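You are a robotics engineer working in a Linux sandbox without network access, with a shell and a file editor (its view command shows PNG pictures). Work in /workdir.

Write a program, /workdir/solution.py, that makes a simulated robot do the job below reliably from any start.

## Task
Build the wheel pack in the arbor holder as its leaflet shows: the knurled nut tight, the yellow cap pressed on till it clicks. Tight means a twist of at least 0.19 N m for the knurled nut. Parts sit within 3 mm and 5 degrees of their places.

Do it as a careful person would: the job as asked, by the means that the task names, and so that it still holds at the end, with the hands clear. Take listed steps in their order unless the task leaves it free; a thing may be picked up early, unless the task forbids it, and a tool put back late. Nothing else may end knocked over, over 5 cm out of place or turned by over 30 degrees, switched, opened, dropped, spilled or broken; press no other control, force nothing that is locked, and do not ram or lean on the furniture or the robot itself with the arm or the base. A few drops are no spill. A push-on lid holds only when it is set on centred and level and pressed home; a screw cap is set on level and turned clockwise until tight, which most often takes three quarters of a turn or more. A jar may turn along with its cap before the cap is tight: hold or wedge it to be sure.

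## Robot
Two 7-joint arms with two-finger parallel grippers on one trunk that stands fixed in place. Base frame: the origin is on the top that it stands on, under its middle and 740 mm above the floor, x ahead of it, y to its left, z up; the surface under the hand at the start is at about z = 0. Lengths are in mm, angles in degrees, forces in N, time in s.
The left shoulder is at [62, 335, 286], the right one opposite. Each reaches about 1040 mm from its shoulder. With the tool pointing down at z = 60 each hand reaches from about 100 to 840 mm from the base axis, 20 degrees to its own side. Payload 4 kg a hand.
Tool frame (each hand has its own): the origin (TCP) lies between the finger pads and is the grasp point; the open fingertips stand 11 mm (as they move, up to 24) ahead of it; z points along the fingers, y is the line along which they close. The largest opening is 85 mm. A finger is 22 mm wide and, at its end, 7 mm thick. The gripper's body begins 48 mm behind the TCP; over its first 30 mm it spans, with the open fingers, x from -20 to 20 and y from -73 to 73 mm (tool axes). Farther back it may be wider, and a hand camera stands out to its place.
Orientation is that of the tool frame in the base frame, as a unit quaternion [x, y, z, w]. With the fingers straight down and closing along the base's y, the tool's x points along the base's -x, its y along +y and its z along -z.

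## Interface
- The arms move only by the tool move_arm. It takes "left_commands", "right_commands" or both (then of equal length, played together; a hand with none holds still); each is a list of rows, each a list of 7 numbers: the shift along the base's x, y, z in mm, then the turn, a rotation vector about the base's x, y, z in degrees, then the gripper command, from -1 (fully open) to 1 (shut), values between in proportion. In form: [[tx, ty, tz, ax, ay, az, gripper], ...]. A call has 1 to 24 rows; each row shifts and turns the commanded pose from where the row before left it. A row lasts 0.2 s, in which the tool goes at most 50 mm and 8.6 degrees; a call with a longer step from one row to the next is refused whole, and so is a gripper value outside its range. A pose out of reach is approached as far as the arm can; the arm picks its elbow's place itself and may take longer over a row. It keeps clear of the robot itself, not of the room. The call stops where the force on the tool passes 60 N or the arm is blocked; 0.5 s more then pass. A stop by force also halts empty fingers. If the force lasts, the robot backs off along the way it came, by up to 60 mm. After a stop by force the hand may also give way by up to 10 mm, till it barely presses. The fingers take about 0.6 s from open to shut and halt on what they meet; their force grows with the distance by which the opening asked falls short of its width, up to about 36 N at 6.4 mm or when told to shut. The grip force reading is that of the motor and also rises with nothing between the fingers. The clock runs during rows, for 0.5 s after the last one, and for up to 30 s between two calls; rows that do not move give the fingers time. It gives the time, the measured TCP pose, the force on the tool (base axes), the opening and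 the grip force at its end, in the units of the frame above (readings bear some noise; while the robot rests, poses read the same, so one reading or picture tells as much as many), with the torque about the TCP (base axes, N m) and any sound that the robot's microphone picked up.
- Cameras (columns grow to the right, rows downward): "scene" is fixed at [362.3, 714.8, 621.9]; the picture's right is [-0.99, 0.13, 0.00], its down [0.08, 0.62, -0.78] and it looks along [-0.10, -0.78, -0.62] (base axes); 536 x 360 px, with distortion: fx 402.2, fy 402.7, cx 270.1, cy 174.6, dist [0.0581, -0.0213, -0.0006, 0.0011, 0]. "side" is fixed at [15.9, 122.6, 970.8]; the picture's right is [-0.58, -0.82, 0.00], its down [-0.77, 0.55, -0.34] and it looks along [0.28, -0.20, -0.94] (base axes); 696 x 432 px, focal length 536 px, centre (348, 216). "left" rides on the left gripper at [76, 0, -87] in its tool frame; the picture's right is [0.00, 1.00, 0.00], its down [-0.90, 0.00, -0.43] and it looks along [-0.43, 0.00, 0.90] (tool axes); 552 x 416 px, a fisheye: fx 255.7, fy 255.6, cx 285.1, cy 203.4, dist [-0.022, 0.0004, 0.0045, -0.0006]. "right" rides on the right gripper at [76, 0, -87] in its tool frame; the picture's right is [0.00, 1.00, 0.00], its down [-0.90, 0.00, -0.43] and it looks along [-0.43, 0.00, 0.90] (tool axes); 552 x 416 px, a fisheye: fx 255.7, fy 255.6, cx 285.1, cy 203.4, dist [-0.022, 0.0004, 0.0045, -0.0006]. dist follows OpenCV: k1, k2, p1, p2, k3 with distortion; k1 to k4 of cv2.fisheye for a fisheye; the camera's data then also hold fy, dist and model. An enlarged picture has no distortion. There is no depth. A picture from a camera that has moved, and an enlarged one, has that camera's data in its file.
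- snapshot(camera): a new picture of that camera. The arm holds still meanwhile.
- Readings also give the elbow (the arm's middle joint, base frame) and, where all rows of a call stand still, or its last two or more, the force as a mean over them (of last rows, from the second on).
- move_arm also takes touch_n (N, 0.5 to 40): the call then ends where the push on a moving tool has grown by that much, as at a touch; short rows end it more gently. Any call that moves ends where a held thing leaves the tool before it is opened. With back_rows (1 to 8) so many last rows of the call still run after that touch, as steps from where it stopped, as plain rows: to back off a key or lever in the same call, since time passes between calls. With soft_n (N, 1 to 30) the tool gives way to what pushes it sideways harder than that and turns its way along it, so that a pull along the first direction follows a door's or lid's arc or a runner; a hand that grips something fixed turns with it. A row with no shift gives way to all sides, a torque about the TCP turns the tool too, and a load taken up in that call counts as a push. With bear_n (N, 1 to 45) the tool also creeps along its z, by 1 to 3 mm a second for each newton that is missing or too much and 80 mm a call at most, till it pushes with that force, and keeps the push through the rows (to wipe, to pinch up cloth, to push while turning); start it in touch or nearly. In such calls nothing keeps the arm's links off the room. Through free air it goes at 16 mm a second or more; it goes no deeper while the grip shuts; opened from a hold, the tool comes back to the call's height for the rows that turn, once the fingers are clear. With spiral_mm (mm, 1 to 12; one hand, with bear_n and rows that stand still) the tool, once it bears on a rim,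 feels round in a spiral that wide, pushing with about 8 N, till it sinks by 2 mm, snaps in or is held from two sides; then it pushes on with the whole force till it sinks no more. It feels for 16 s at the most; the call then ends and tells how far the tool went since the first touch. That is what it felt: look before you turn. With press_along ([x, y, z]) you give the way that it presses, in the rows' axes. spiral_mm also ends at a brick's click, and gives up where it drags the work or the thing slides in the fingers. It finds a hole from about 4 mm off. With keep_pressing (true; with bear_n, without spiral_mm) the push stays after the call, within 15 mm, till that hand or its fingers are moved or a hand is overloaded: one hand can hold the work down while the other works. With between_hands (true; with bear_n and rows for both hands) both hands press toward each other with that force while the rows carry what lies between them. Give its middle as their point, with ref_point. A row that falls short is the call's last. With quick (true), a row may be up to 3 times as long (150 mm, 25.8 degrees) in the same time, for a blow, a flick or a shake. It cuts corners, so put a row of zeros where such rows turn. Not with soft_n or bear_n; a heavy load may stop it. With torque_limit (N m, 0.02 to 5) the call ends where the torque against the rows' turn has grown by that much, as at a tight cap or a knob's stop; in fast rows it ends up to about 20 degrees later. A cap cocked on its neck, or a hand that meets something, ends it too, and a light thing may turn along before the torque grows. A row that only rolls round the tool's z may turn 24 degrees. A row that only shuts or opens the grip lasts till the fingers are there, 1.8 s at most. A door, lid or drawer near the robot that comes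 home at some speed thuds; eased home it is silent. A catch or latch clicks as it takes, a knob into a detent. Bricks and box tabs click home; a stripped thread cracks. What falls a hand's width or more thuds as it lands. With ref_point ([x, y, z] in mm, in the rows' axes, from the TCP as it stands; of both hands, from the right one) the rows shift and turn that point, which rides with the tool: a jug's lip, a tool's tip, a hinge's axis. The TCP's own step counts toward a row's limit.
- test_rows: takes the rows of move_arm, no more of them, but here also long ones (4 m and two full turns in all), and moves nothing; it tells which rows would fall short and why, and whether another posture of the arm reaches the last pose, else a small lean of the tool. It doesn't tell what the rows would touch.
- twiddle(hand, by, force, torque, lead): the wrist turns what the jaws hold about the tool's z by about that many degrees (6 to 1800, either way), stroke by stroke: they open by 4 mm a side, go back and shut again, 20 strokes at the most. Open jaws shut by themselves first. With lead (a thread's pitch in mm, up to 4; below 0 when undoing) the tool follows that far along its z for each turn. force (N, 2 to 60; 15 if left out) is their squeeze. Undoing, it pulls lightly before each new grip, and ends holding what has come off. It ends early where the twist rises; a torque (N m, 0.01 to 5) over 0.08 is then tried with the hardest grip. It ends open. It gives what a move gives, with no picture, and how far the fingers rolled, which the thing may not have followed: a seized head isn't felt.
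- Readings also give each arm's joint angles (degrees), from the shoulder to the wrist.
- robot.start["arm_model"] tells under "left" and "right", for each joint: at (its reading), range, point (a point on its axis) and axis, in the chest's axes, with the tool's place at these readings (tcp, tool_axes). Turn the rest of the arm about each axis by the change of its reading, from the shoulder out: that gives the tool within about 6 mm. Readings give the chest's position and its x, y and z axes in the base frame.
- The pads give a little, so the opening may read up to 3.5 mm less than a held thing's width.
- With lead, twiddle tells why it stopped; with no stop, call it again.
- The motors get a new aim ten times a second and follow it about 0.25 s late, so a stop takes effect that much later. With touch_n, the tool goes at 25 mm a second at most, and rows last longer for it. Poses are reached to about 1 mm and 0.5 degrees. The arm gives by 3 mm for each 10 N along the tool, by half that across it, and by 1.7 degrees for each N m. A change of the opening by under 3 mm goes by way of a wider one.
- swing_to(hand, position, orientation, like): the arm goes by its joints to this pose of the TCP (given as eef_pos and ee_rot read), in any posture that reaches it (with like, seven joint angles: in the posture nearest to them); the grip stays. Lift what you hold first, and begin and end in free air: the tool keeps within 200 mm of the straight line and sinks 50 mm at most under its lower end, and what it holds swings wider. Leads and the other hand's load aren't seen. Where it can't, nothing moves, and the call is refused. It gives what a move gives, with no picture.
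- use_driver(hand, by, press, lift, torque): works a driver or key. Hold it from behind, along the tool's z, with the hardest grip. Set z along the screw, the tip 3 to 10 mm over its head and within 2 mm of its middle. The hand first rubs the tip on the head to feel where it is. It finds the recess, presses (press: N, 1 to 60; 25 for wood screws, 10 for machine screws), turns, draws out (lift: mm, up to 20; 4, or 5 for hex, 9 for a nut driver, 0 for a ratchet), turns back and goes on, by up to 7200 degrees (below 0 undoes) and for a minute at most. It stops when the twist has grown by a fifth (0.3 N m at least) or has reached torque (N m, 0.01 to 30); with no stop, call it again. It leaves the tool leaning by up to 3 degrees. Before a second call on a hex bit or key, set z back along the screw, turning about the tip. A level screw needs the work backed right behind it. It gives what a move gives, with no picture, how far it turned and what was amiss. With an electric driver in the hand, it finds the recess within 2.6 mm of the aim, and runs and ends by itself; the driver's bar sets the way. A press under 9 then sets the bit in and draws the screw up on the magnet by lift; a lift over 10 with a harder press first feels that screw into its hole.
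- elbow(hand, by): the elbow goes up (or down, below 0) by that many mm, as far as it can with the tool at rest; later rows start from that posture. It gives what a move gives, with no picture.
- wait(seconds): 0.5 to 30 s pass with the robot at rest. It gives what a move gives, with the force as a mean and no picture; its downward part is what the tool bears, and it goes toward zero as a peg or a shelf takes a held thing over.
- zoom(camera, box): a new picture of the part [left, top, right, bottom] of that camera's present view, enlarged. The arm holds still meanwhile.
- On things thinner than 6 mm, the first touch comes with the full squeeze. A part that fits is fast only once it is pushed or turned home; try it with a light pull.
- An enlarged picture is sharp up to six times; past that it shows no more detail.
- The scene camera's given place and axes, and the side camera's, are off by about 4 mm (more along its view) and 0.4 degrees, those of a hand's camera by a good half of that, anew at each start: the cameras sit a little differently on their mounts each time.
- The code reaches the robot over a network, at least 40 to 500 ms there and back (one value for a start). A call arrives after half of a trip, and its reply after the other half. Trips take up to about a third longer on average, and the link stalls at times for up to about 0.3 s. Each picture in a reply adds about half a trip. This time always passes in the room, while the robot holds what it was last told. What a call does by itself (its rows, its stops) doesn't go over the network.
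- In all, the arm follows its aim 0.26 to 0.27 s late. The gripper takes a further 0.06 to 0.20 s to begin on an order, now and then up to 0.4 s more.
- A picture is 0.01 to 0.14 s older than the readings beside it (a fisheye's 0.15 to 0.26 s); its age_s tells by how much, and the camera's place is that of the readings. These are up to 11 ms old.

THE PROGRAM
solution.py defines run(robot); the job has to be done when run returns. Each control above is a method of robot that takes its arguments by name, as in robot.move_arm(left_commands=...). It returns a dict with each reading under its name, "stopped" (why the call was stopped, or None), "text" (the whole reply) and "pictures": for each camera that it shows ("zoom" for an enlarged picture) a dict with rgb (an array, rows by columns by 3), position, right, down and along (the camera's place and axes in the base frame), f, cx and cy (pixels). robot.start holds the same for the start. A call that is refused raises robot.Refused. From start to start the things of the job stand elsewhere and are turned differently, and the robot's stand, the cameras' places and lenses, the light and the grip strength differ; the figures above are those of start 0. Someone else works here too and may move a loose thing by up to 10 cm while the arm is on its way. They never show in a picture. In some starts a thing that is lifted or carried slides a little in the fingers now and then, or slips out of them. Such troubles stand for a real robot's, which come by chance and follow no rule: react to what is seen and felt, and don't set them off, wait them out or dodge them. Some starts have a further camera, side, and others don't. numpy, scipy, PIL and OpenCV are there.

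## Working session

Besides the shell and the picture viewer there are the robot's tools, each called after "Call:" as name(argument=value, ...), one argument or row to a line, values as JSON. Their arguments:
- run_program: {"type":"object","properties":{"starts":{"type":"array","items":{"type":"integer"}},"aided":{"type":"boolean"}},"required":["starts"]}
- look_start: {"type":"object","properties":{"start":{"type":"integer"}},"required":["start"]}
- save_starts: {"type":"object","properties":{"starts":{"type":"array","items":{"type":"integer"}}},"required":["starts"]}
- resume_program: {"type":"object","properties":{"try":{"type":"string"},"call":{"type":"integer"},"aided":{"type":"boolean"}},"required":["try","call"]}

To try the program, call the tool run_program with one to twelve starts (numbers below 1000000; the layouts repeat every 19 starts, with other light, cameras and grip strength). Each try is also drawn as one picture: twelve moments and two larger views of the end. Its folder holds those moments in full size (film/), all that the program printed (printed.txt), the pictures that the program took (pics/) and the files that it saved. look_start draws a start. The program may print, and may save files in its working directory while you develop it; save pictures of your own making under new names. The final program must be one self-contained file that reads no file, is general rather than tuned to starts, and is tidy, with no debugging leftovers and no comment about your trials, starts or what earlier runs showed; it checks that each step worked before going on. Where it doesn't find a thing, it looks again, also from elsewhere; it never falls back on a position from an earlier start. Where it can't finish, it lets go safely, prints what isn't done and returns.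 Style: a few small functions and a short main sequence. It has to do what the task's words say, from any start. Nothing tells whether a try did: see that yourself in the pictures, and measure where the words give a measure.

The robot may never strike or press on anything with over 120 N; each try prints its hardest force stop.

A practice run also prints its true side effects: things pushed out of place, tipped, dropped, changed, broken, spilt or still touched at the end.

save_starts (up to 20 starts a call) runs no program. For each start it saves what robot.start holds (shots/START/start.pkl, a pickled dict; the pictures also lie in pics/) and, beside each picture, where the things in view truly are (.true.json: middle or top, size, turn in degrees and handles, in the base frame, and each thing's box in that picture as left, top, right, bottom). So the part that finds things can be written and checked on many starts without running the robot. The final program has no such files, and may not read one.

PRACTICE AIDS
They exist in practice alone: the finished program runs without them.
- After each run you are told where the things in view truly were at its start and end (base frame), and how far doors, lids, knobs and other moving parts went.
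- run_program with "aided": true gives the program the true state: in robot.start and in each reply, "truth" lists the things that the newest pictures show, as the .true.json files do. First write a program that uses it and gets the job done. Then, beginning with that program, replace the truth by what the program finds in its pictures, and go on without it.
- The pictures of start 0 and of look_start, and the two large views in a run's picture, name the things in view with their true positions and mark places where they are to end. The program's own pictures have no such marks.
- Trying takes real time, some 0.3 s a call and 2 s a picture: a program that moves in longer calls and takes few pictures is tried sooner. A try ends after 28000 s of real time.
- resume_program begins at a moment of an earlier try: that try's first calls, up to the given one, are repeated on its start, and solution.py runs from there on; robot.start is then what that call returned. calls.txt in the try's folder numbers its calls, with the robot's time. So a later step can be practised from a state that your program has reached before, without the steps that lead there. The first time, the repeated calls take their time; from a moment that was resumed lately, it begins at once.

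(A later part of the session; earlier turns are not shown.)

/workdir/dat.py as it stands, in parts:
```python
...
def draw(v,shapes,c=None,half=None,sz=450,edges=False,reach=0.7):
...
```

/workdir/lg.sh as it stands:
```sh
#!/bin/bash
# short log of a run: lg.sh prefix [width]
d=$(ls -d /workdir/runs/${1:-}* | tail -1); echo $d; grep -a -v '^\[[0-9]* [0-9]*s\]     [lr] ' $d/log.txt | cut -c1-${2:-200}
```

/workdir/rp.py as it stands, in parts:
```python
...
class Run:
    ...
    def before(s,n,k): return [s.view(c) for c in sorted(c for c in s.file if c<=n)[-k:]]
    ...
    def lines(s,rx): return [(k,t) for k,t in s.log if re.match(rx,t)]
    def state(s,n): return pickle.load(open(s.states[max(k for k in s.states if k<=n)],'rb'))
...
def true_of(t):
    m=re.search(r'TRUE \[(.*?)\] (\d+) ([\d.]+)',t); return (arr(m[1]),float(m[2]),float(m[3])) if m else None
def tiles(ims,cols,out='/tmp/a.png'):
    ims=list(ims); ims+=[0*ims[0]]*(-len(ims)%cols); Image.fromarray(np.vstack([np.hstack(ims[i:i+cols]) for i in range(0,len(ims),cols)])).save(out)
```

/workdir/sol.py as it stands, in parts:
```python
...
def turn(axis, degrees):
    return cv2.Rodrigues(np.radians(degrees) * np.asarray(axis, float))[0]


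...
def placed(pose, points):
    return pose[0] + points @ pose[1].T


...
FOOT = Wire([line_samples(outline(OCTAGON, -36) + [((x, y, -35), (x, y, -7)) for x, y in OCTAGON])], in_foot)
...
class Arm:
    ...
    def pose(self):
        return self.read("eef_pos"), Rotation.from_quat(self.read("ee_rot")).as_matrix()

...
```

```bash
cd /workdir && awk -F'[][ ]' '($2>=552 && $2<=569)' runs/021_start54/log.txt | cut -c1-230;  awk -F'[][ ]' '($2>=616 && $2<=623)' runs/020_start42/log.txt | cut -c1-230; python3 - <<'E'
from rp import *
ims=[]
for name,ns in (('021_start54',(95,534,583)),('020_start42',(599,))):
    R=Run(name)
    for n in ns:
        for v in R.before(n,2): ims.append((255*(np.clip(v.rgb[110:442,110:442],0,255)/255)**0.8).astype(np.uint8))
tiles([cv2.resize(i,(450,450),interpolation=cv2.INTER_CUBIC) for i in ims],4)
E
```

```text
[552 1160s] hold [-0.   0.  20.2] axis [  -0.    0. -100.] score 0.65 change 0.3 [ 473.9 -291.6  248.9] tilt 0.7 yaw 60.2 TRUE [474.0, -292.0, 249.0] 180 83.0
[553 1164s]     r swing   [364.7, 90.2, 267.8] F [0.1, 0.3, -0.3] M [0.01, 0.01, -0.02] w 32.6 [ 52  30  -3  73   2  77 140]  
[554 1165s]     r move_ 1x[  0.4  -0.4 -23.6  -0.    0.2  -0.1]  [365.2, 89.8, 244.2] F [0.0, 0.7, -1.1] M [0.0, 0.0, 0.03] w 32.6   
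[556 1166s] hold [ 0.   0.  20.2] axis [  -0.    0. -100.] score 0.64 change 0.3 [364.8  89.7 224.4] tilt 0.5 yaw 15.2 TRUE [366.0, 90.0, 224.0] 179 30.0
[556 1166s] over; low [365.2  89.8 214.2]
[557 1168s]     r move_ 2x[ 0.2  0.  -6.4  0.2 -0.4 -0. ]  [365.6, 89.1, 237.9] F [0.4, -0.2, -0.6] M [0.0, 0.0, -0.01] w 32.6   
[558 1169s]     r move_ 4x[  0.   0. -12.   0.   0.   0.]  [365.0, 89.9, 225.1] F [0.0, -0.3, -1.8] M [0.02, 0.0, -0.01] w 32.6   
[559 1171s]     r move_ 4x[  0.   0. -12.   0.   0.   0.]  [365.8, 89.1, 214.2] F [-0.7, 1.7, -1.6] M [-0.02, 0.03, 0.01] w 32.6   
[560 1172s]     r move_ 4x[ 0.  0. -7.  0.  0.  0.]  [365.4, 89.1, 207.4] F [-1.6, 0.8, 0.1] M [-0.01, 0.07, 0.01] w 32.6   
[560 1172s] slid, short 0.2
[561 1174s]     r move_ 5x[ 0.   0.  36.8  0.   0.   0. ]  [365.4, 90.0, 244.6] F [0.4, -1.3, -0.7] M [-0.01, 0.0, 0.01] w 32.6   
[562 1175s]     r move_ 1x[-0.2 -0.2 -0.4 -0.   0.2 -0. ]  [365.6, 88.8, 243.9] F [-0.4, 0.5, -1.9] M [-0.02, -0.02, 0.01] w 32.6   
[564 1176s] hold [ 0.   0.  20.2] axis [   0.    0. -100.] score 0.64 change 0.3 [365.6  88.9 223.9] tilt 0.2 yaw 15.2 TRUE [366.0, 89.0, 223.0] 179 30.0
[564 1176s] over; low [365.2  89.8 214.2]
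[565 1177s]     r move_ 2x[-0.4  0.9 -5.9  0.1  0.1 -0. ]  [364.5, 90.5, 238.1] F [-0.2, -0.2, -0.8] M [0.02, 0.0, -0.02] w 32.6   
[566 1179s]     r move_ 4x[  0.   0. -12.   0.   0.   0.]  [365.1, 90.3, 226.4] F [-1.5, -0.7, -0.9] M [-0.03, -0.03, 0.04] w 32.6   
[567 1180s]     r move_ 4x[  0.   0. -12.   0.   0.   0.]  [365.0, 90.3, 214.0] F [-0.5, 0.1, -0.9] M [0.01, -0.03, 0.02] w 32.6   
[568 1182s]     r move_ 4x[ 0.   0.  -6.8  0.   0.   0. ]  [364.8, 90.4, 207.0] F [0.4, 0.6, -0.3] M [-0.01, 0.0, -0.01] w 32.6   
[568 1182s] slid, short -0.2
[569 1183s]     r move_ 5x[ 0.   0.  37.2  0.   0.   0. ]  [364.8, 89.9, 244.5] F [-0.8, 0.2, -0.2] M [-0.02, -0.01, -0.01] w 32.6   
[569 1183s] insert FAILED the knurled nut does not go on
[569 1183s] fit FAILED the knurled nut does not go on
[616 1388s] hold [-0.1  0.  19.5] axis [  -0.   -0. -100.] score 0.62 change 0.2 [363.6  -9.4 224.2] tilt 0.5 yaw 0.2 TRUE [364.0, -9.0, 224.0] 1 84.0
[616 1388s] over; low [364.3 -10.1 213.5]
[617 1390s]     r move_ 2x[ 0.7 -0.7 -6.2 -0.5 -0.  -0. ]  [364.0, -10.1, 237.2] F [0.4, -0.2, -1.5] M [-0.02, 0.01, -0.01] w 33.6   
[618 1391s]     r move_ 4x[  0.   0. -12.   0.   0.   0.]  [364.2, -9.6, 225.5] F [0.7, 0.6, -1.6] M [-0.03, 0.0, -0.01] w 33.6   
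[619 1393s]     r move_ 4x[  0.   0. -12.   0.   0.   0.]  [364.5, -10.0, 214.0] F [1.0, -0.4, 0.6] M [0.02, 0.13, -0.01] w 33.6   
[620 1394s]     r move_ 4x[ 0.3 -0.1 -7.5  0.   0.   0. ]  [364.7, -10.1, 213.9] F [0.3, -0.5, 0.6] M [0.05, 0.11, 0.0] w 33.6  STOP stopped in row 3 (right hand): the force on the tool changed by as much as was asked; the  
[621 1396s]     r move_ 4x[ 0.   0.  -7.4  0.   0.   0. ]  [364.8, -10.1, 213.9] F [0.7, -0.4, 0.3] M [0.07, 0.1, 0.03] w 33.6  STOP stopped in row 4 (right hand): the force on the tool changed by as much as was asked; the  
[621 1396s] slid, short 7.4
[622 1398s]     r move_ 3x[0. 0. 0. 0. 0. 0.]  [364.6, -10.2, 213.6] F [-0.2, 0.6, -0.5] M [0.01, 0.01, -0.02] w 41.8   
[623 1399s]     r move_ 4x[ 0.   0.  49.3  0.   0.   0. ]  [364.5, -10.6, 263.8] F [-0.4, 0.0, -0.1] M [0.02, 0.03, -0.01] w 41.8   
```

View /tmp/a.png

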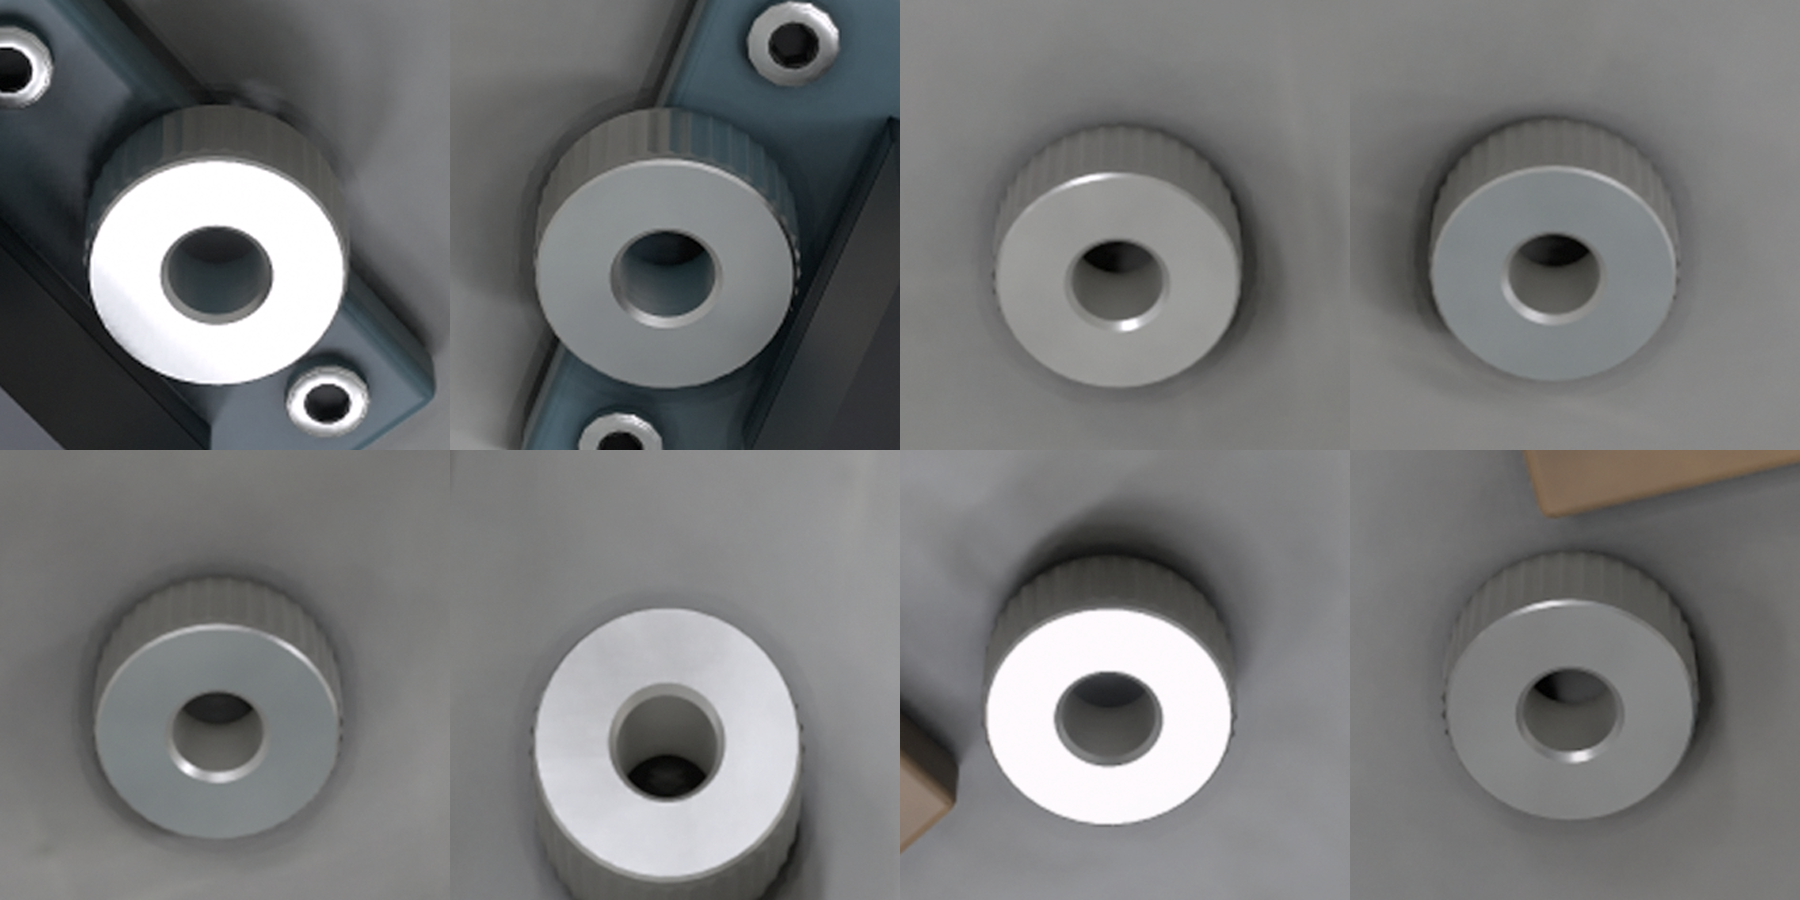

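```bash
cd /workdir; for s in 65 50; do ./lg.sh 021_start$s 190 | grep -av '\] find' | awk '/fit arbor/{f=1} /fit blue/{f=0} f' ; done; ./lg.sh 021_start50 190 | awk '/fit knurled/{f=1} /tighten/{f=0} f' | head -50
```

```text
[87 176s] ===== fit arbor real 310s mem 539
[87 176s] plan arbor left cost 0.0 lean -0 tcp [  0.   -0.  115.4] open 31.8 z [  -0.    0. -100.] x [ 53. -85.  -0.] 2.8s
[95 223s] inspect arbor 0.53 0.53 [383.7 142.3 103.9] tilt 0.0 yaw 70.8 TRUE [384.0, 142.0, 104.0] 0 54.0
[95 223s] plan arbor left cost 0.0 lean -0 tcp [  0.   -0.  115.4] open 31.8 z [  -0.   -0. -100.] x [-86. -51.   0.] 1.7s
[108 254s] gripped hover score 0.51 shift [-0.3 -0.   0. ]
[112 260s] hold [ -0.1   0.  114.9] axis [   0.8   -0.  -100. ] score 0.41 change 0.9 [384.2 141.1 241.9] tilt 0.3 yaw 70.5 TRUE [384.0, 141.0, 242.0] 0 54.0
[116 269s] hold [  0.3   0.  115. ] axis [   0.6   -0.  -100. ] score 0.47 change 0.4 [365.3  87.9 154.5] tilt 0.2 yaw 89.9 TRUE [366.0, 89.0, 154.0] 1 73.0
[116 269s] over; low [365.2  91.3 173. ]
[122 278s] slid, short 29.8
[125 283s] slid, short 29.9
[128 290s] slid, short 29.7
[134 301s] hold [ -5.2   0.  114.9] axis [  5.8  -0.  -99.8] score 0.47 change 1.1 [366.4  94.8 154.1] tilt 2.9 yaw 0.1 TRUE [366.0, 94.0, 154.0] 2 73.0
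[134 301s] over; low [365.6  91.7 173. ]
[140 310s] slid, short 29.6
[143 330s] slid, short 29.4
[146 336s] slid, short 29.2
[149 344s] slid, short 29.1
[150 346s] insert FAILED the arbor does not go on
[150 346s] fit FAILED the arbor does not go on
[151 348s] set_down arbor
[156 364s] ===== fit arbor real 474s mem 549
[156 364s] plan arbor left cost 0.4 lean -0 tcp [  0.   -0.  121.4] open 31.8 z [   0.    0. -100.] x [34. 94.  0.] 1.7s
[163 382s] inspect arbor 0.53 0.52 [187.6  45.6  91.9] tilt 0.2 yaw 67.8 TRUE [188.0, 45.0, 92.0] 0 85.0
[163 382s] plan arbor left cost 0.4 lean -0 tcp [  0.   -0.  121.4] open 31.8 z [  -0.   -0. -100.] x [-100.    4.    0.] 1.8s
[174 412s] gripped hover score 0.57 shift [-0.4 -0.1  0. ]
[178 418s] hold [ -0.7  -0.  121.1] axis [   1.3   -0.  -100. ] score 0.50 change 0.9 [187.7  45.1 241.3] tilt 0.4 yaw 67.7 TRUE [188.0, 45.0, 241.0] 0 85.0
[182 426s] hold [ -0.5  -0.  121.2] axis [   1.1   -0.  -100. ] score 0.59 change 0.3 [363.5  90.8 155.2] tilt 0.4 yaw 0.2 TRUE [364.0, 91.0, 155.0] 1 18.0
[182 426s] over; low [365.3  90.8 179.2]
[186 433s] slid, short 29.1
[189 439s] slid, short 29.5
[192 446s] slid, short 27.9
[198 456s] hold [ -0.1   0.  121.4] axis [   0.4   -0.  -100. ] score 0.64 change 0.5 [364.6  90.4 153.4] tilt 0.2 yaw 0.2 TRUE [365.0, 91.0, 154.0] 0 16.0
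[198 456s] over; low [365.   90.6 179.4]
[204 465s] slid, short 29.6
[207 485s] slid, short 27.8
[210 492s] slid, short 28.6
[213 501s] slid, short -0.3
[223 524s] seat True 0.57 0.57 [ 0.6 -0.2 -0.3] [365.2  90.3 113.7] tilt 0.0 yaw 0.0 TRUE [365.0, 90.0, 114.0] 0 89.0
[223 524s] plan red spacer right cost 1.7 lean 15 tcp [-3.8 -0.  20.1] open 44 z [ 21. -25. -95.] x [-94.  23. -26.] 0.8s
[86 145s] ===== fit arbor real 290s mem 531
[86 145s] plan arbor right cost 0.5 lean -0 tcp [  0.   -0.  115.4] open 31.8 z [  -0.    0. -100.] x [-98.  18.   0.] 4.2s
[94 191s] inspect arbor 0.47 0.47 [190.  137.7  91.8] tilt 0.0 yaw 47.1 TRUE [190.0, 137.0, 92.0] 0 35.0
[94 191s] plan arbor right cost 0.0 lean -0 tcp [  0.   -0.  115.4] open 31.8 z [   0.    0. -100.] x [96. 29.  0.] 1.9s
[104 213s] gripped hover score 0.59 shift [-0.1  0.1  0. ]
[108 218s] hold [ -1.    0.  115.5] axis [   0.9   -0.  -100. ] score 0.46 change 0.6 [189.4 137.8 241.1] tilt 0.3 yaw 47.4 TRUE [189.0, 138.0, 241.0] 0 35.0
[112 226s] hold [ -0.5   0.  115.7] axis [   0.3   -0.  -100. ] score 0.54 change 0.3 [363.2  -9.  153.1] tilt 0.2 yaw 89.8 TRUE [363.0, -9.0, 153.0] 0 77.0
[112 226s] over; low [365.2  -9.7 173.7]
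[116 231s] slid, short 28.8
[119 235s] slid, short 27.2
[122 244s] slid, short 29.2
[128 253s] hold [ -1.4  -0.  115.4] axis [   1.3    0.  -100. ] score 0.58 change 0.6 [364.8  -9.9 155.8] tilt 0.3 yaw 90.0 TRUE [365.0, -10.0, 155.0] 0 78.0
[128 253s] over; low [364.9  -9.5 173.4]
[132 258s] slid, short 28.8
[135 277s] slid, short 28.8
[138 283s] slid, short 27.1
[141 293s] slid, short 29.1
[142 294s] insert FAILED the arbor does not go on
[142 294s] fit FAILED the arbor does not go on
[143 295s] set_down arbor
[149 311s] ===== fit arbor real 450s mem 541
[149 311s] plan arbor right cost 0.0 lean -0 tcp [  0.   -0.  115.4] open 31.8 z [   0.    0. -100.] x [87. 50.  0.] 1.6s
[157 331s] inspect arbor 0.51 0.39 [465.   37.2  91.9] tilt 0.1 yaw 68.3 TRUE [465.0, 37.0, 92.0] 0 73.0
[157 331s] plan arbor right cost 0.0 lean -0 tcp [  0.   -0.  115.4] open 31.8 z [   0.   -0. -100.] x [-100.    3.   -0.] 1.6s
[167 351s] gripped hover score 0.54 shift [-0. -0.  0.]
[171 356s] hold [ -0.5   0.  114.7] axis [   0.4    0.  -100. ] score 0.43 change 0.3 [466.7  36.9 244.1] tilt 0.5 yaw 68.3 TRUE [466.0, 37.0, 244.0] 0 73.0
[175 366s] hold [  0.3   0.  115. ] axis [  -0.4    0.  -100. ] score 0.48 change 0.3 [362.9 -12.5 152.6] tilt 0.3 yaw 0.0 TRUE [363.0, -12.0, 153.0] 0 5.0
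[175 366s] over; low [365.   -9.5 173. ]
[180 372s] slid, short 27.3
[183 378s] slid, short 28.5
[185 383s] slid, short 0.2
[195 407s] seat True 0.63 0.63 [ 0.2  0.3 -0. ] [365.3  -9.4 114. ] tilt 0.0 yaw 0.0 TRUE [365.0, -10.0, 114.0] 0 89.0
[195 407s] plan red spacer right cost 2.9 lean 80 tcp [-14.4  -0.    5.5] open 44 z [ -0. -17. -98.] x [ 14.  98. -17.] 1.1s
[558 1109s] ===== fit knurled nut real 1195s mem 541
[558 1109s] plan None 4.5s
[558 1109s] plan None 4.4s
[567 1137s] inspect FAILED the knurled nut is not where it was seen 0.32 0.33
[567 1137s] pick FAILED the knurled nut is not where it was seen
[567 1137s] fit FAILED the knurled nut is not where it was seen
[567 1137s] ===== fit knurled nut real 1227s mem 541
[567 1137s] relocate knurled nut [461.4 355.9  11.5]
[594 1166s] find knurled nut 0.34 [344.  501.4  13.4] tilt 97.3 yaw 80.0 TRUE [527.0, 272.0, 8.0] 0 81.0 5s
[679 1264s] find yellow cap 0.59 [472.9 -73.5   8.4] tilt 3.4 yaw 15.3 TRUE [473.0, -74.0, 9.0] 0 34.0 3s
[679 1264s] find knurled nut 0.34 [543.  671.   41.2] tilt 69.1 yaw 8.1 TRUE [527.0, 272.0, 8.0] 0 81.0 10s
[679 1264s] plan knurled nut left cost 9.0 lean 70 tcp [-19.2  -0.   12. ] open 46 z [ 83.  -2. -55.] x [14. 97. 18.] 5.8s
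[691 1318s] inspect FAILED the knurled nut is not where it was seen 0.23 0.18
[691 1318s] pick FAILED the knurled nut is not where it was seen
[691 1318s] fit FAILED the knurled nut is not where it was seen
[691 1318s] ===== fit knurled nut real 1415s mem 722
[691 1318s] relocate knurled nut [543.  671.   41.2]
[709 1340s] find knurled nut 0.65 [528.1 271.5   7. ] tilt 9.2 yaw 3.5 TRUE [527.0, 272.0, 8.0] 0 81.0 5s
[709 1340s] plan knurled nut left cost 3.2 lean -0 tcp [ 0.   0.  22.4] open 46 z [ 12. -11. -99.] x [-88.  44. -15.] 2.7s
[717 1368s] inspect knurled nut 0.66 0.66 [527.2 272.5   8.7] tilt 2.0 yaw 89.8 TRUE [527.0, 272.0, 8.0] 0 81.0
[717 1368s] plan knurled nut left cost 2.7 lean -0 tcp [-5.  -0.  19.4] open 46 z [   3.   -0. -100.] x [-18. -98.  -0.] 2.4s
[731 1405s] gripped hover score 0.68 shift [-0.1 -1.   0. ]
[735 1411s] hold [ 5.4 -0.  18.7] axis [  -0.    0. -100.] score 0.49 change 0.5 [526.3 272.1 247. ] tilt 2.2 yaw 79.6 TRUE [526.0, 272.0, 247.0] 0 81.0
[739 1417s] hold [ 5.4 -0.  18.8] axis [  -0.   -0. -100.] score 0.48 change 0.2 [365.7  -9.3 223.9] tilt 0.0 yaw 45.1 TRUE [366.0, -9.0, 223.0] 2 46.0
[739 1417s] over; low [368.9  -5.8 212.8]
[744 1423s] slid, short 8.1
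[753 1439s] seat True 0.71 0.71 [0.2 0.1 0.2] [365.3  -9.6 194.2] tilt 0.0 yaw 0.2 TRUE [365.0, -10.0, 194.0] 0 46.0
```

```bash
cd /workdir && cat > t38.py <<'E'
from rp import *
ims=[]; ims2=[]
for name,ns in (('021_start65',(95,163)),('021_start50',(94,157))):
    R=Run(name)
    for n in ns:
        st=R.state(n); pose=st['parts'][0][0]; t=true_of([t for k,t in R.lines('inspect arbor') if k==n][0])
        true=(pose[0],turn(Z,t[2]))
        for v in R.before(n,2):
            c=placed(pose,-18*Z)
            ims.append(draw(v,[],c,36,sz=240)); ims2.append(draw(v,[(FOOT,true)],c,36,sz=240,edges=True))
tiles(ims+ims2,8)
E
python3 t38.py
```

```text
(no output)
```

View /tmp/a.png

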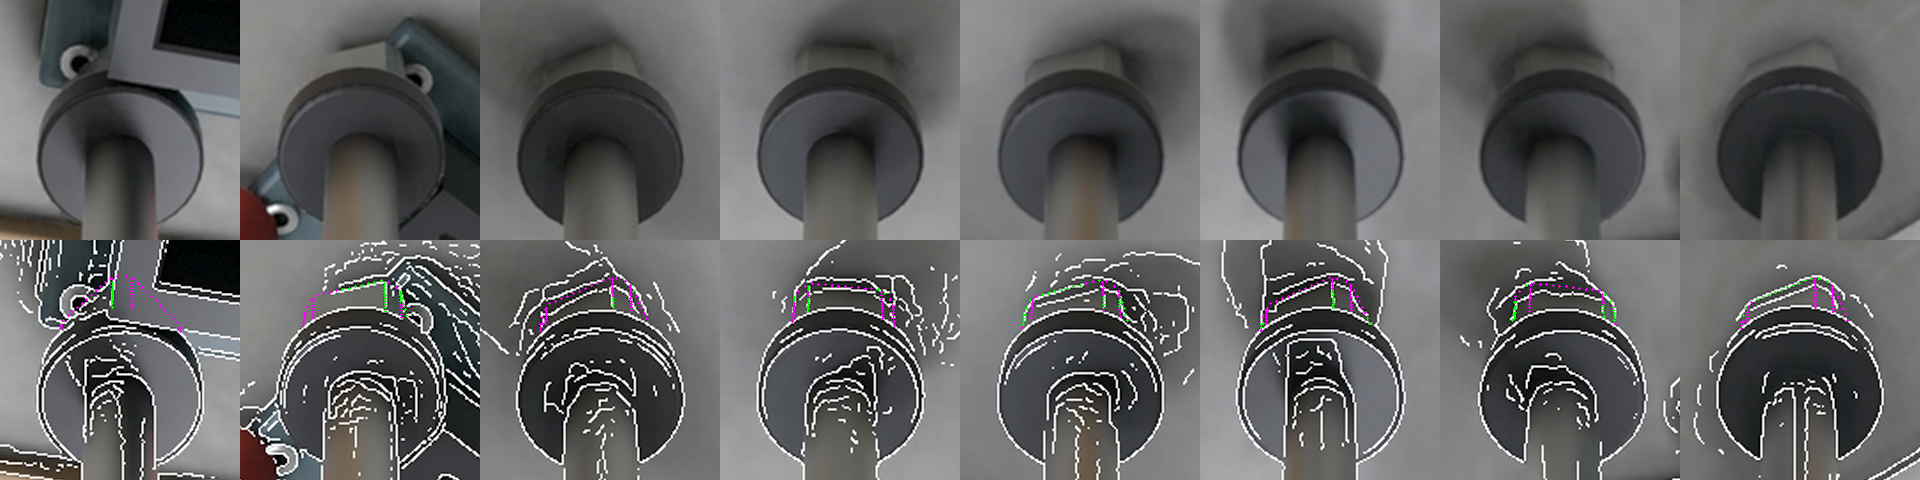

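```bash
cd /workdir && f(){ awk -F'[][ ]' "(\$2>=$2 && \$2<=$3)" runs/021_start$1/log.txt | sed "s/{'bear_n': 8, 'press_along': \[0, 0, -1\], //; s/'ref_point': \[[^]]*\], //; s/stopped in row//; s/the force on the tool changed by as much as was asked; the c/touch/" | cut -c1-215; }; f 50 113 141; echo; f 50 176 186; echo; f 65 183 213
```

```text
[113 227s]     r move_ 2x[ 2.  -0.7 -5.1  0.1  0.2  0.2]  [366.1, -10.3, 207.7] F [-0.2, 0.5, -6.2] M [0.0, -0.02, -0.01] w 19.6   
[114 228s]     r move_ 4x[  0.   0. -12.   0.   0.   0.]  [366.0, -9.5, 202.4] F [0.0, 0.4, -6.7] M [0.04, 0.01, 0.01] w 19.6  STOP  4 (right hand): the force on the tool changed by as much as was asked; the  
[115 230s]     r move_ 4x[  0.   0. -12.   0.   0.   0.]  [366.0, -9.5, 202.4] F [1.0, 0.6, -5.3] M [0.01, -0.04, -0.02] w 19.6  STOP  3 (right hand): the force on the tool changed by as much as was asked; the  
[116 231s]     r move_ 4x[  0.   0. -12.   0.   0.   0.]  [367.0, -10.0, 202.5] F [0.9, 0.1, -4.6] M [0.02, -0.04, 0.0] w 19.6  STOP  3 (right hand): the force on the tool changed by as much as was asked; the  
[116 231s] slid, short 28.8
[117 233s]     r move_ 9x[0. 0. 0. 0. 0. 9.] 'torque_limit': 0.25} [366.8, -10.1, 200.9] F [1.0, 0.1, 1.1] M [0.08, -0.09, 0.08] w 19.6   
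[118 234s]     r move_ 4x[  0.   0. -12.   0.   0.   0.]  [366.7, -10.2, 200.9] F [0.4, 0.4, -4.3] M [0.05, -0.07, 0.05] w 19.6  STOP  3 (right hand): the force on the tool changed by as much as was asked; the  
[119 235s]     r move_ 4x[  0.   0. -12.   0.   0.   0.]  [366.8, -10.1, 200.9] F [0.9, 0.3, -5.4] M [0.08, -0.06, 0.03] w 19.6  STOP  3 (right hand): the force on the tool changed by as much as was asked; the  
[119 235s] slid, short 27.2
[120 241s]     r move_ 18x[  0.   0.   0.   0.   0. -18.] 'torque_limit': 0.25} [366.7, -9.7, 202.8] F [-0.2, -0.9, 3.1] M [-0.02, 0.02, 0.12] w 19.6   
[121 242s]     r move_ 4x[  0.   0. -12.   0.   0.   0.]  [366.5, -9.8, 202.9] F [-0.8, -0.8, -4.8] M [0.04, -0.03, 0.03] w 19.6  STOP  3 (right hand): the force on the tool changed by as much as was asked; the  
[122 244s]     r move_ 4x[  0.   0. -12.   0.   0.   0.]  [366.2, -9.9, 202.9] F [-0.2, 0.5, -5.0] M [0.02, -0.1, -0.01] w 19.6  STOP  3 (right hand): the force on the tool changed by as much as was asked; the  
[122 244s] slid, short 29.2
[123 244s]     r move_ 2x[ 0.   0.  10.8  0.   0.   0. ]  [365.0, -10.5, 213.2] F [-0.9, 0.3, -7.1] M [0.04, 0.01, 0.01] w 19.6   
[124 246s]     r move_ 6x[ 0.   0.  88.5  0.   0.   0. ]  [365.6, -9.6, 303.8] F [1.1, -0.8, -5.8] M [0.01, -0.01, 0.02] w 19.6   
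[125 248s]     r swing   [365.3, -9.5, 301.2] F [-0.2, 0.9, -6.0] M [-0.01, 0.0, 0.02] w 19.6 [ 47  19   0  84   0  77 -76]  
[126 252s]     r move_ 3x[ -0.1  -0.2 -87.5   0.1  -0.3  -0.1]  [365.0, -10.4, 214.5] F [-0.5, 0.0, -6.2] M [-0.05, -0.05, 0.02] w 19.6   
[128 253s] hold [ -1.4  -0.  115.4] axis [   1.3    0.  -100. ] score 0.58 change 0.6 [364.8  -9.9 155.8] tilt 0.3 yaw 90.0 TRUE [365.0, -10.0, 155.0] 0 78.0
[128 253s] over; low [364.9  -9.5 173.4]
[129 254s]     r move_ 2x[ 0.   0.6 -7.8 -0.3 -0.2  0. ]  [365.6, -10.1, 206.9] F [-0.1, 0.1, -6.4] M [0.01, 0.02, 0.02] w 19.6   
[130 255s]     r move_ 4x[  0.   0. -12.   0.   0.   0.]  [366.2, -9.7, 202.3] F [0.8, 0.2, -5.0] M [0.01, -0.02, 0.05] w 19.6  STOP  4 (right hand): the force on the tool changed by as much as was asked; the  
[131 256s]     r move_ 4x[  0.   0. -12.   0.   0.   0.]  [364.8, -9.8, 202.2] F [1.1, 0.2, -4.6] M [0.01, -0.03, 0.03] w 19.6  STOP  3 (right hand): the force on the tool changed by as much as was asked; the  
[132 258s]     r move_ 4x[  0.   0. -12.   0.   0.   0.]  [364.9, -9.9, 202.2] F [0.3, 0.3, -5.3] M [0.04, 0.01, 0.01] w 19.6  STOP  3 (right hand): the force on the tool changed by as much as was asked; the  
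[132 258s] slid, short 28.8
[133 275s]     r move_ 1x[0. 0. 0. 0. 0. 0.] 'spiral_mm': 4} [367.7, -11.1, 201.9] F [-0.3, -0.2, 2.9] M [0.01, 0.1, 0.01] w 19.6   ['the right tool went since the first touch: [2.4, -1.3, -0.1]']
[134 276s]     r move_ 4x[  0.   0. -12.   0.   0.   0.]  [366.9, -11.8, 202.1] F [1.1, 1.2, -4.2] M [0.11, -0.2, 0.02] w 19.6  STOP  3 (right hand): the force on the tool changed by as much as was asked; the  
[135 277s]     r move_ 4x[  0.   0. -12.   0.   0.   0.]  [366.8, -11.0, 202.2] F [0.1, 0.4, -4.2] M [0.02, -0.03, 0.03] w 19.6  STOP  3 (right hand): the force on the tool changed by as much as was asked; the  
[135 277s] slid, short 28.8
[136 280s]     r move_ 12x[ 0.  0.  0.  0.  0. 12.] 'torque_limit': 0.25} [367.8, -9.9, 200.5] F [0.8, -0.9, 2.4] M [-0.02, 0.05, 0.03] w 19.6   
[137 281s]     r move_ 4x[  0.   0. -12.   0.   0.   0.]  [367.6, -10.0, 200.5] F [-0.3, 0.3, -4.0] M [0.04, -0.06, 0.02] w 19.6  STOP  3 (right hand): the force on the tool changed by as much as was asked; the  
[138 283s]     r move_ 4x[  0.   0. -12.   0.   0.   0.]  [367.9, -10.0, 200.5] F [-0.7, 0.3, -5.9] M [0.04, -0.01, 0.01] w 19.6  STOP  3 (right hand): the force on the tool changed by as much as was asked; the  
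[138 283s] slid, short 27.1
[139 290s]     r move_ 24x[  0.   0.   0.   0.   0. -24.] 'torque_limit': 0.25} [367.7, -11.3, 202.5] F [0.4, 0.0, 2.6] M [-0.05, 0.04, 0.02] w 19.6   
[140 292s]     r move_ 4x[  0.   0. -12.   0.   0.   0.]  [368.0, -11.4, 202.5] F [-0.8, 0.4, -4.4] M [0.03, 0.04, 0.02] w 19.6  STOP  3 (right hand): the force on the tool changed by as much as was asked; the  
[141 293s]     r move_ 4x[  0.   0. -12.   0.   0.   0.]  [367.9, -11.6, 202.5] F [-0.8, -0.1, -5.2] M [0.0, 0.0, 0.04] w 19.6  STOP  3 (right hand): the force on the tool changed by as much as was asked; the  
[141 293s] slid, short 29.1

[176 368s]     r move_ 2x[ 2.1  3.2 -4.6 -0.3 -0.  -0. ]  [366.4, -8.9, 207.8] F [0.4, 0.2, -5.3] M [0.01, 0.0, 0.02] w 19.5   
[177 368s]     r move_ 1x[-1.4 -0.6 -0.8 -0.3 -0.  -0. ]  [365.1, -8.8, 206.6] F [-0.8, -0.2, -6.3] M [0.01, 0.02, 0.02] w 19.5   
[178 370s]     r move_ 4x[  0.   0. -12.   0.   0.   0.]  [364.8, -7.8, 200.4] F [-0.8, 0.6, -4.7] M [0.04, -0.01, -0.03] w 19.5  STOP  4 (right hand): the force on the tool changed by as much as was asked; the  
[179 371s]     r move_ 4x[  0.   0. -12.   0.   0.   0.]  [365.5, -8.1, 200.3] F [0.4, 0.4, -5.8] M [0.05, 0.13, 0.0] w 19.5  STOP  3 (right hand): the force on the tool changed by as much as was asked; the  
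[180 372s]     r move_ 4x[  0.   0. -12.   0.   0.   0.]  [366.3, -8.0, 200.3] F [0.6, 0.3, -5.5] M [0.02, 0.01, 0.0] w 19.5  STOP  3 (right hand): the force on the tool changed by as much as was asked; the  
[180 372s] slid, short 27.3
[181 375s]     r move_ 9x[0. 0. 0. 0. 0. 9.] 'torque_limit': 0.25} [365.7, -6.8, 201.5] F [-1.7, -0.5, 2.9] M [-0.07, 0.27, -0.16] w 19.5   
[182 377s]     r move_ 4x[ -0.4  -0.1 -12.    0.    0.    0. ]  [365.6, -6.9, 201.5] F [-0.1, 0.7, -5.5] M [0.05, -0.01, -0.01] w 19.5  STOP  3 (right hand): the force on the tool changed by as much as was asked; th
[183 378s]     r move_ 4x[  0.   0. -12.   0.   0.   0.]  [366.1, -6.8, 201.5] F [0.9, -0.4, -5.9] M [0.01, -0.05, -0.03] w 19.5  STOP  3 (right hand): the force on the tool changed by as much as was asked; the  
[183 378s] slid, short 28.5
[184 382s]     r move_ 18x[  0.   0.   0.   0.   0. -18.] 'torque_limit': 0.25} [366.1, -8.6, 184.7] F [-0.9, -0.2, -2.0] M [0.0, 0.02, 0.18] w 19.5   
[185 383s]     r move_ 4x[  0.    0.  -11.7   0.    0.    0. ]  [366.2, -8.1, 173.2] F [-1.3, -0.8, -0.4] M [-0.01, 0.05, 0.03] w 19.5   
[185 383s] slid, short 0.2
[186 385s]     r move_ 3x[0. 0. 0. 0. 0. 0.]  [365.9, -8.3, 173.1] F [-0.3, -0.2, 0.5] M [-0.01, -0.03, 0.01] w 31.9   

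[183 428s]     l move_ 2x[ 0.6 -0.4 -7.2  0.1 -0.4 -0.2]  [364.7, 90.0, 212.8] F [-1.0, 0.6, -5.9] M [0.03, 0.02, 0.02] w 19.5   
[184 430s]     l move_ 4x[  0.   0. -12.   0.   0.   0.]  [365.4, 91.0, 208.6] F [-0.6, 0.0, -5.2] M [0.06, 0.05, -0.03] w 19.5  STOP  4 (left hand): touch 
[185 431s]     l move_ 4x[  0.   0. -12.   0.   0.   0.]  [364.6, 90.3, 208.8] F [-0.3, -0.7, -6.2] M [0.03, 0.05, -0.03] w 19.5  STOP  3 (left hand): touch 
[186 433s]     l move_ 4x[  0.   0. -12.   0.   0.   0.]  [365.2, 91.0, 208.3] F [-0.6, -0.7, -5.3] M [-0.01, -0.03, -0.02] w 19.5  STOP  3 (left hand): touch 
[186 433s] slid, short 29.1
[187 436s]     l move_ 9x[0. 0. 0. 0. 0. 9.] 'torque_limit': 0.25} [365.3, 90.2, 208.6] F [-0.1, -1.7, 2.2] M [-0.03, -0.05, 0.0] w 19.5   
[188 437s]     l move_ 4x[  0.   0. -12.   0.   0.   0.]  [365.2, 90.2, 208.7] F [0.5, -0.3, -3.9] M [-0.02, 0.03, -0.02] w 19.5  STOP  3 (left hand): touch 
[189 439s]     l move_ 4x[  0.   0. -12.   0.   0.   0.]  [364.8, 90.3, 208.7] F [-0.1, -0.2, -5.6] M [-0.03, -0.03, 0.0] w 19.5  STOP  3 (left hand): touch 
[189 439s] slid, short 29.5
[190 443s]     l move_ 18x[  0.   0.   0.   0.   0. -18.] 'torque_limit': 0.25} [365.2, 89.8, 206.9] F [0.4, -0.5, -0.2] M [-0.03, -0.04, -0.02] w 19.5   
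[191 444s]     l move_ 4x[  0.   0. -12.   0.   0.   0.]  [364.7, 89.7, 207.0] F [0.9, -1.1, -5.4] M [-0.06, 0.0, -0.03] w 19.5  STOP  3 (left hand): touch 
[192 446s]     l move_ 4x[  0.   0. -12.   0.   0.   0.]  [365.1, 89.6, 207.1] F [0.3, -1.1, -5.8] M [-0.09, -0.03, -0.02] w 19.5  STOP  3 (left hand): touch 
[192 446s] slid, short 27.9
[193 447s]     l move_ 2x[ 0.   0.  12.1  0.   0.   0. ]  [366.0, 89.6, 218.2] F [-0.7, -0.9, -5.6] M [0.0, 0.0, 0.0] w 19.5   
[194 449s]     l move_ 6x[ 0.   0.  89.1  0.   0.   0. ]  [364.4, 90.4, 307.9] F [-0.3, -1.3, -6.0] M [0.03, 0.02, 0.02] w 19.5   
[195 451s]     l swing   [364.8, 91.7, 306.5] F [0.3, -0.8, -5.5] M [0.01, -0.03, 0.0] w 19.5 [ 36  12  -2  93   0  75 123]  
[196 455s]     l move_ 3x[  0.5  -0.9 -87.3   0.1  -0.1   0.2]  [365.1, 90.4, 218.6] F [-0.8, -0.5, -5.7] M [-0.04, 0.03, 0.01] w 19.5   
[198 456s] hold [ -0.1   0.  121.4] axis [   0.4   -0.  -100. ] score 0.64 change 0.5 [364.6  90.4 153.4] tilt 0.2 yaw 0.2 TRUE [365.0, 91.0, 154.0] 0 16.0
[198 456s] over; low [365.   90.6 179.4]
[199 458s]     l move_ 2x[-0.3  0.1 -5.4  0.  -0.2 -0.2]  [365.5, 91.8, 214.2] F [0.0, 0.5, -6.6] M [-0.01, -0.01, -0.03] w 19.5   
[200 459s]     l move_ 1x[-0.5 -1.2 -0.8  0.  -0.2 -0.2]  [364.3, 89.0, 213.1] F [-0.1, 0.0, -7.5] M [0.0, 0.01, 0.0] w 19.5   
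[201 460s]     l move_ 1x[0.7 1.6 0.3 0.1 0.1 0.3]  [365.8, 91.3, 213.1] F [-0.9, 0.6, -6.0] M [0.0, 0.03, 0.01] w 19.5   
[202 462s]     l move_ 4x[  0.   0. -12.   0.   0.   0.]  [365.5, 91.1, 208.8] F [-0.3, 0.2, -6.0] M [-0.01, 0.02, 0.02] w 19.5  STOP  4 (left hand): touch 
[203 464s]     l move_ 4x[  0.   0. -12.   0.   0.   0.]  [365.7, 91.1, 208.8] F [0.2, 1.2, -5.6] M [0.03, -0.03, -0.01] w 19.5  STOP  3 (left hand): touch 
[204 465s]     l move_ 4x[  0.   0. -12.   0.   0.   0.]  [365.2, 90.0, 209.0] F [-0.2, -0.5, -4.9] M [0.06, 0.01, 0.0] w 19.5  STOP  2 (left hand): touch 
[204 465s] slid, short 29.6
[205 482s]     l move_ 1x[0. 0. 0. 0. 0. 0.] 'spiral_mm': 4} [367.0, 90.8, 207.1] F [-0.6, -1.6, 3.1] M [-0.32, 0.03, -0.01] w 19.5   ['the left tool went since the first touch: [0.6, 1.2, -1.7]']
[206 483s]     l move_ 4x[  0.   0. -12.   0.   0.   0.]  [367.3, 91.9, 207.2] F [0.3, -1.7, -5.1] M [-0.17, -0.12, 0.04] w 19.5  STOP  3 (left hand): touch 
[207 485s]     l move_ 4x[  0.   0. -12.   0.   0.   0.]  [366.9, 90.4, 207.2] F [0.2, -1.0, -4.7] M [-0.08, 0.0, -0.03] w 19.5  STOP  3 (left hand): touch 
[207 485s] slid, short 27.8
[208 489s]     l move_ 12x[ 0.  0.  0.  0.  0. 12.] 'torque_limit': 0.25} [366.6, 90.7, 208.0] F [0.2, -2.6, 2.0] M [-0.19, -0.12, -0.08] w 19.3   
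[209 491s]     l move_ 4x[  0.   -0.3 -12.    0.    0.    0. ]  [366.7, 91.7, 207.9] F [0.6, 0.2, -4.9] M [-0.19, -0.06, 0.02] w 19.3  STOP  3 (left hand): touch 
[210 492s]     l move_ 4x[  0.   0. -12.   0.   0.   0.]  [366.3, 91.7, 208.0] F [-0.1, -1.0, -4.6] M [-0.12, -0.08, -0.01] w 19.3  STOP  3 (left hand): touch 
[210 492s] slid, short 28.6
[211 498s]     l move_ 24x[  0.   0.   0.   0.   0. -24.] 'torque_limit': 0.25} [366.0, 89.9, 195.2] F [-0.3, -0.1, -6.3] M [-0.04, 0.04, 0.01] w 19.4  STOP  24 (left hand): the torque grew by the amount asked; the 
[212 500s]     l move_ 4x[  0.   0. -12.   0.   0.   0.]  [366.6, 89.7, 183.6] F [-0.2, -1.0, -4.7] M [-0.22, -0.09, 0.07] w 19.4   
[213 501s]     l move_ 4x[ 0.   0.  -4.2  0.   0.   0. ]  [366.1, 88.9, 179.1] F [0.4, 0.7, -6.0] M [-0.03, -0.06, 0.06] w 19.4   
[213 501s] slid, short -0.3
```

```bash
cd /workdir && cat > t38.py <<'E'
from rp import *
ims=[]
for name,ns in (('020_start45',(95,127)),('020_start44',(96,125)),('021_start50',(94,157))):
    R=Run(name)
    for n in ns:
        st=R.state(n); pose=st['parts'][0][0]
        for v in R.before(n,2):
            c=placed(pose,-24*Z)
            im=draw(v,[],c,28,sz=400).astype(float); im=(im-np.percentile(im,1))/(np.percentile(im,99)-np.percentile(im,1)); ims.append(np.uint8(255*np.clip(im,0,1)))
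tiles(ims,4)
E
python3 t38.py
```

```text
(no output)
```

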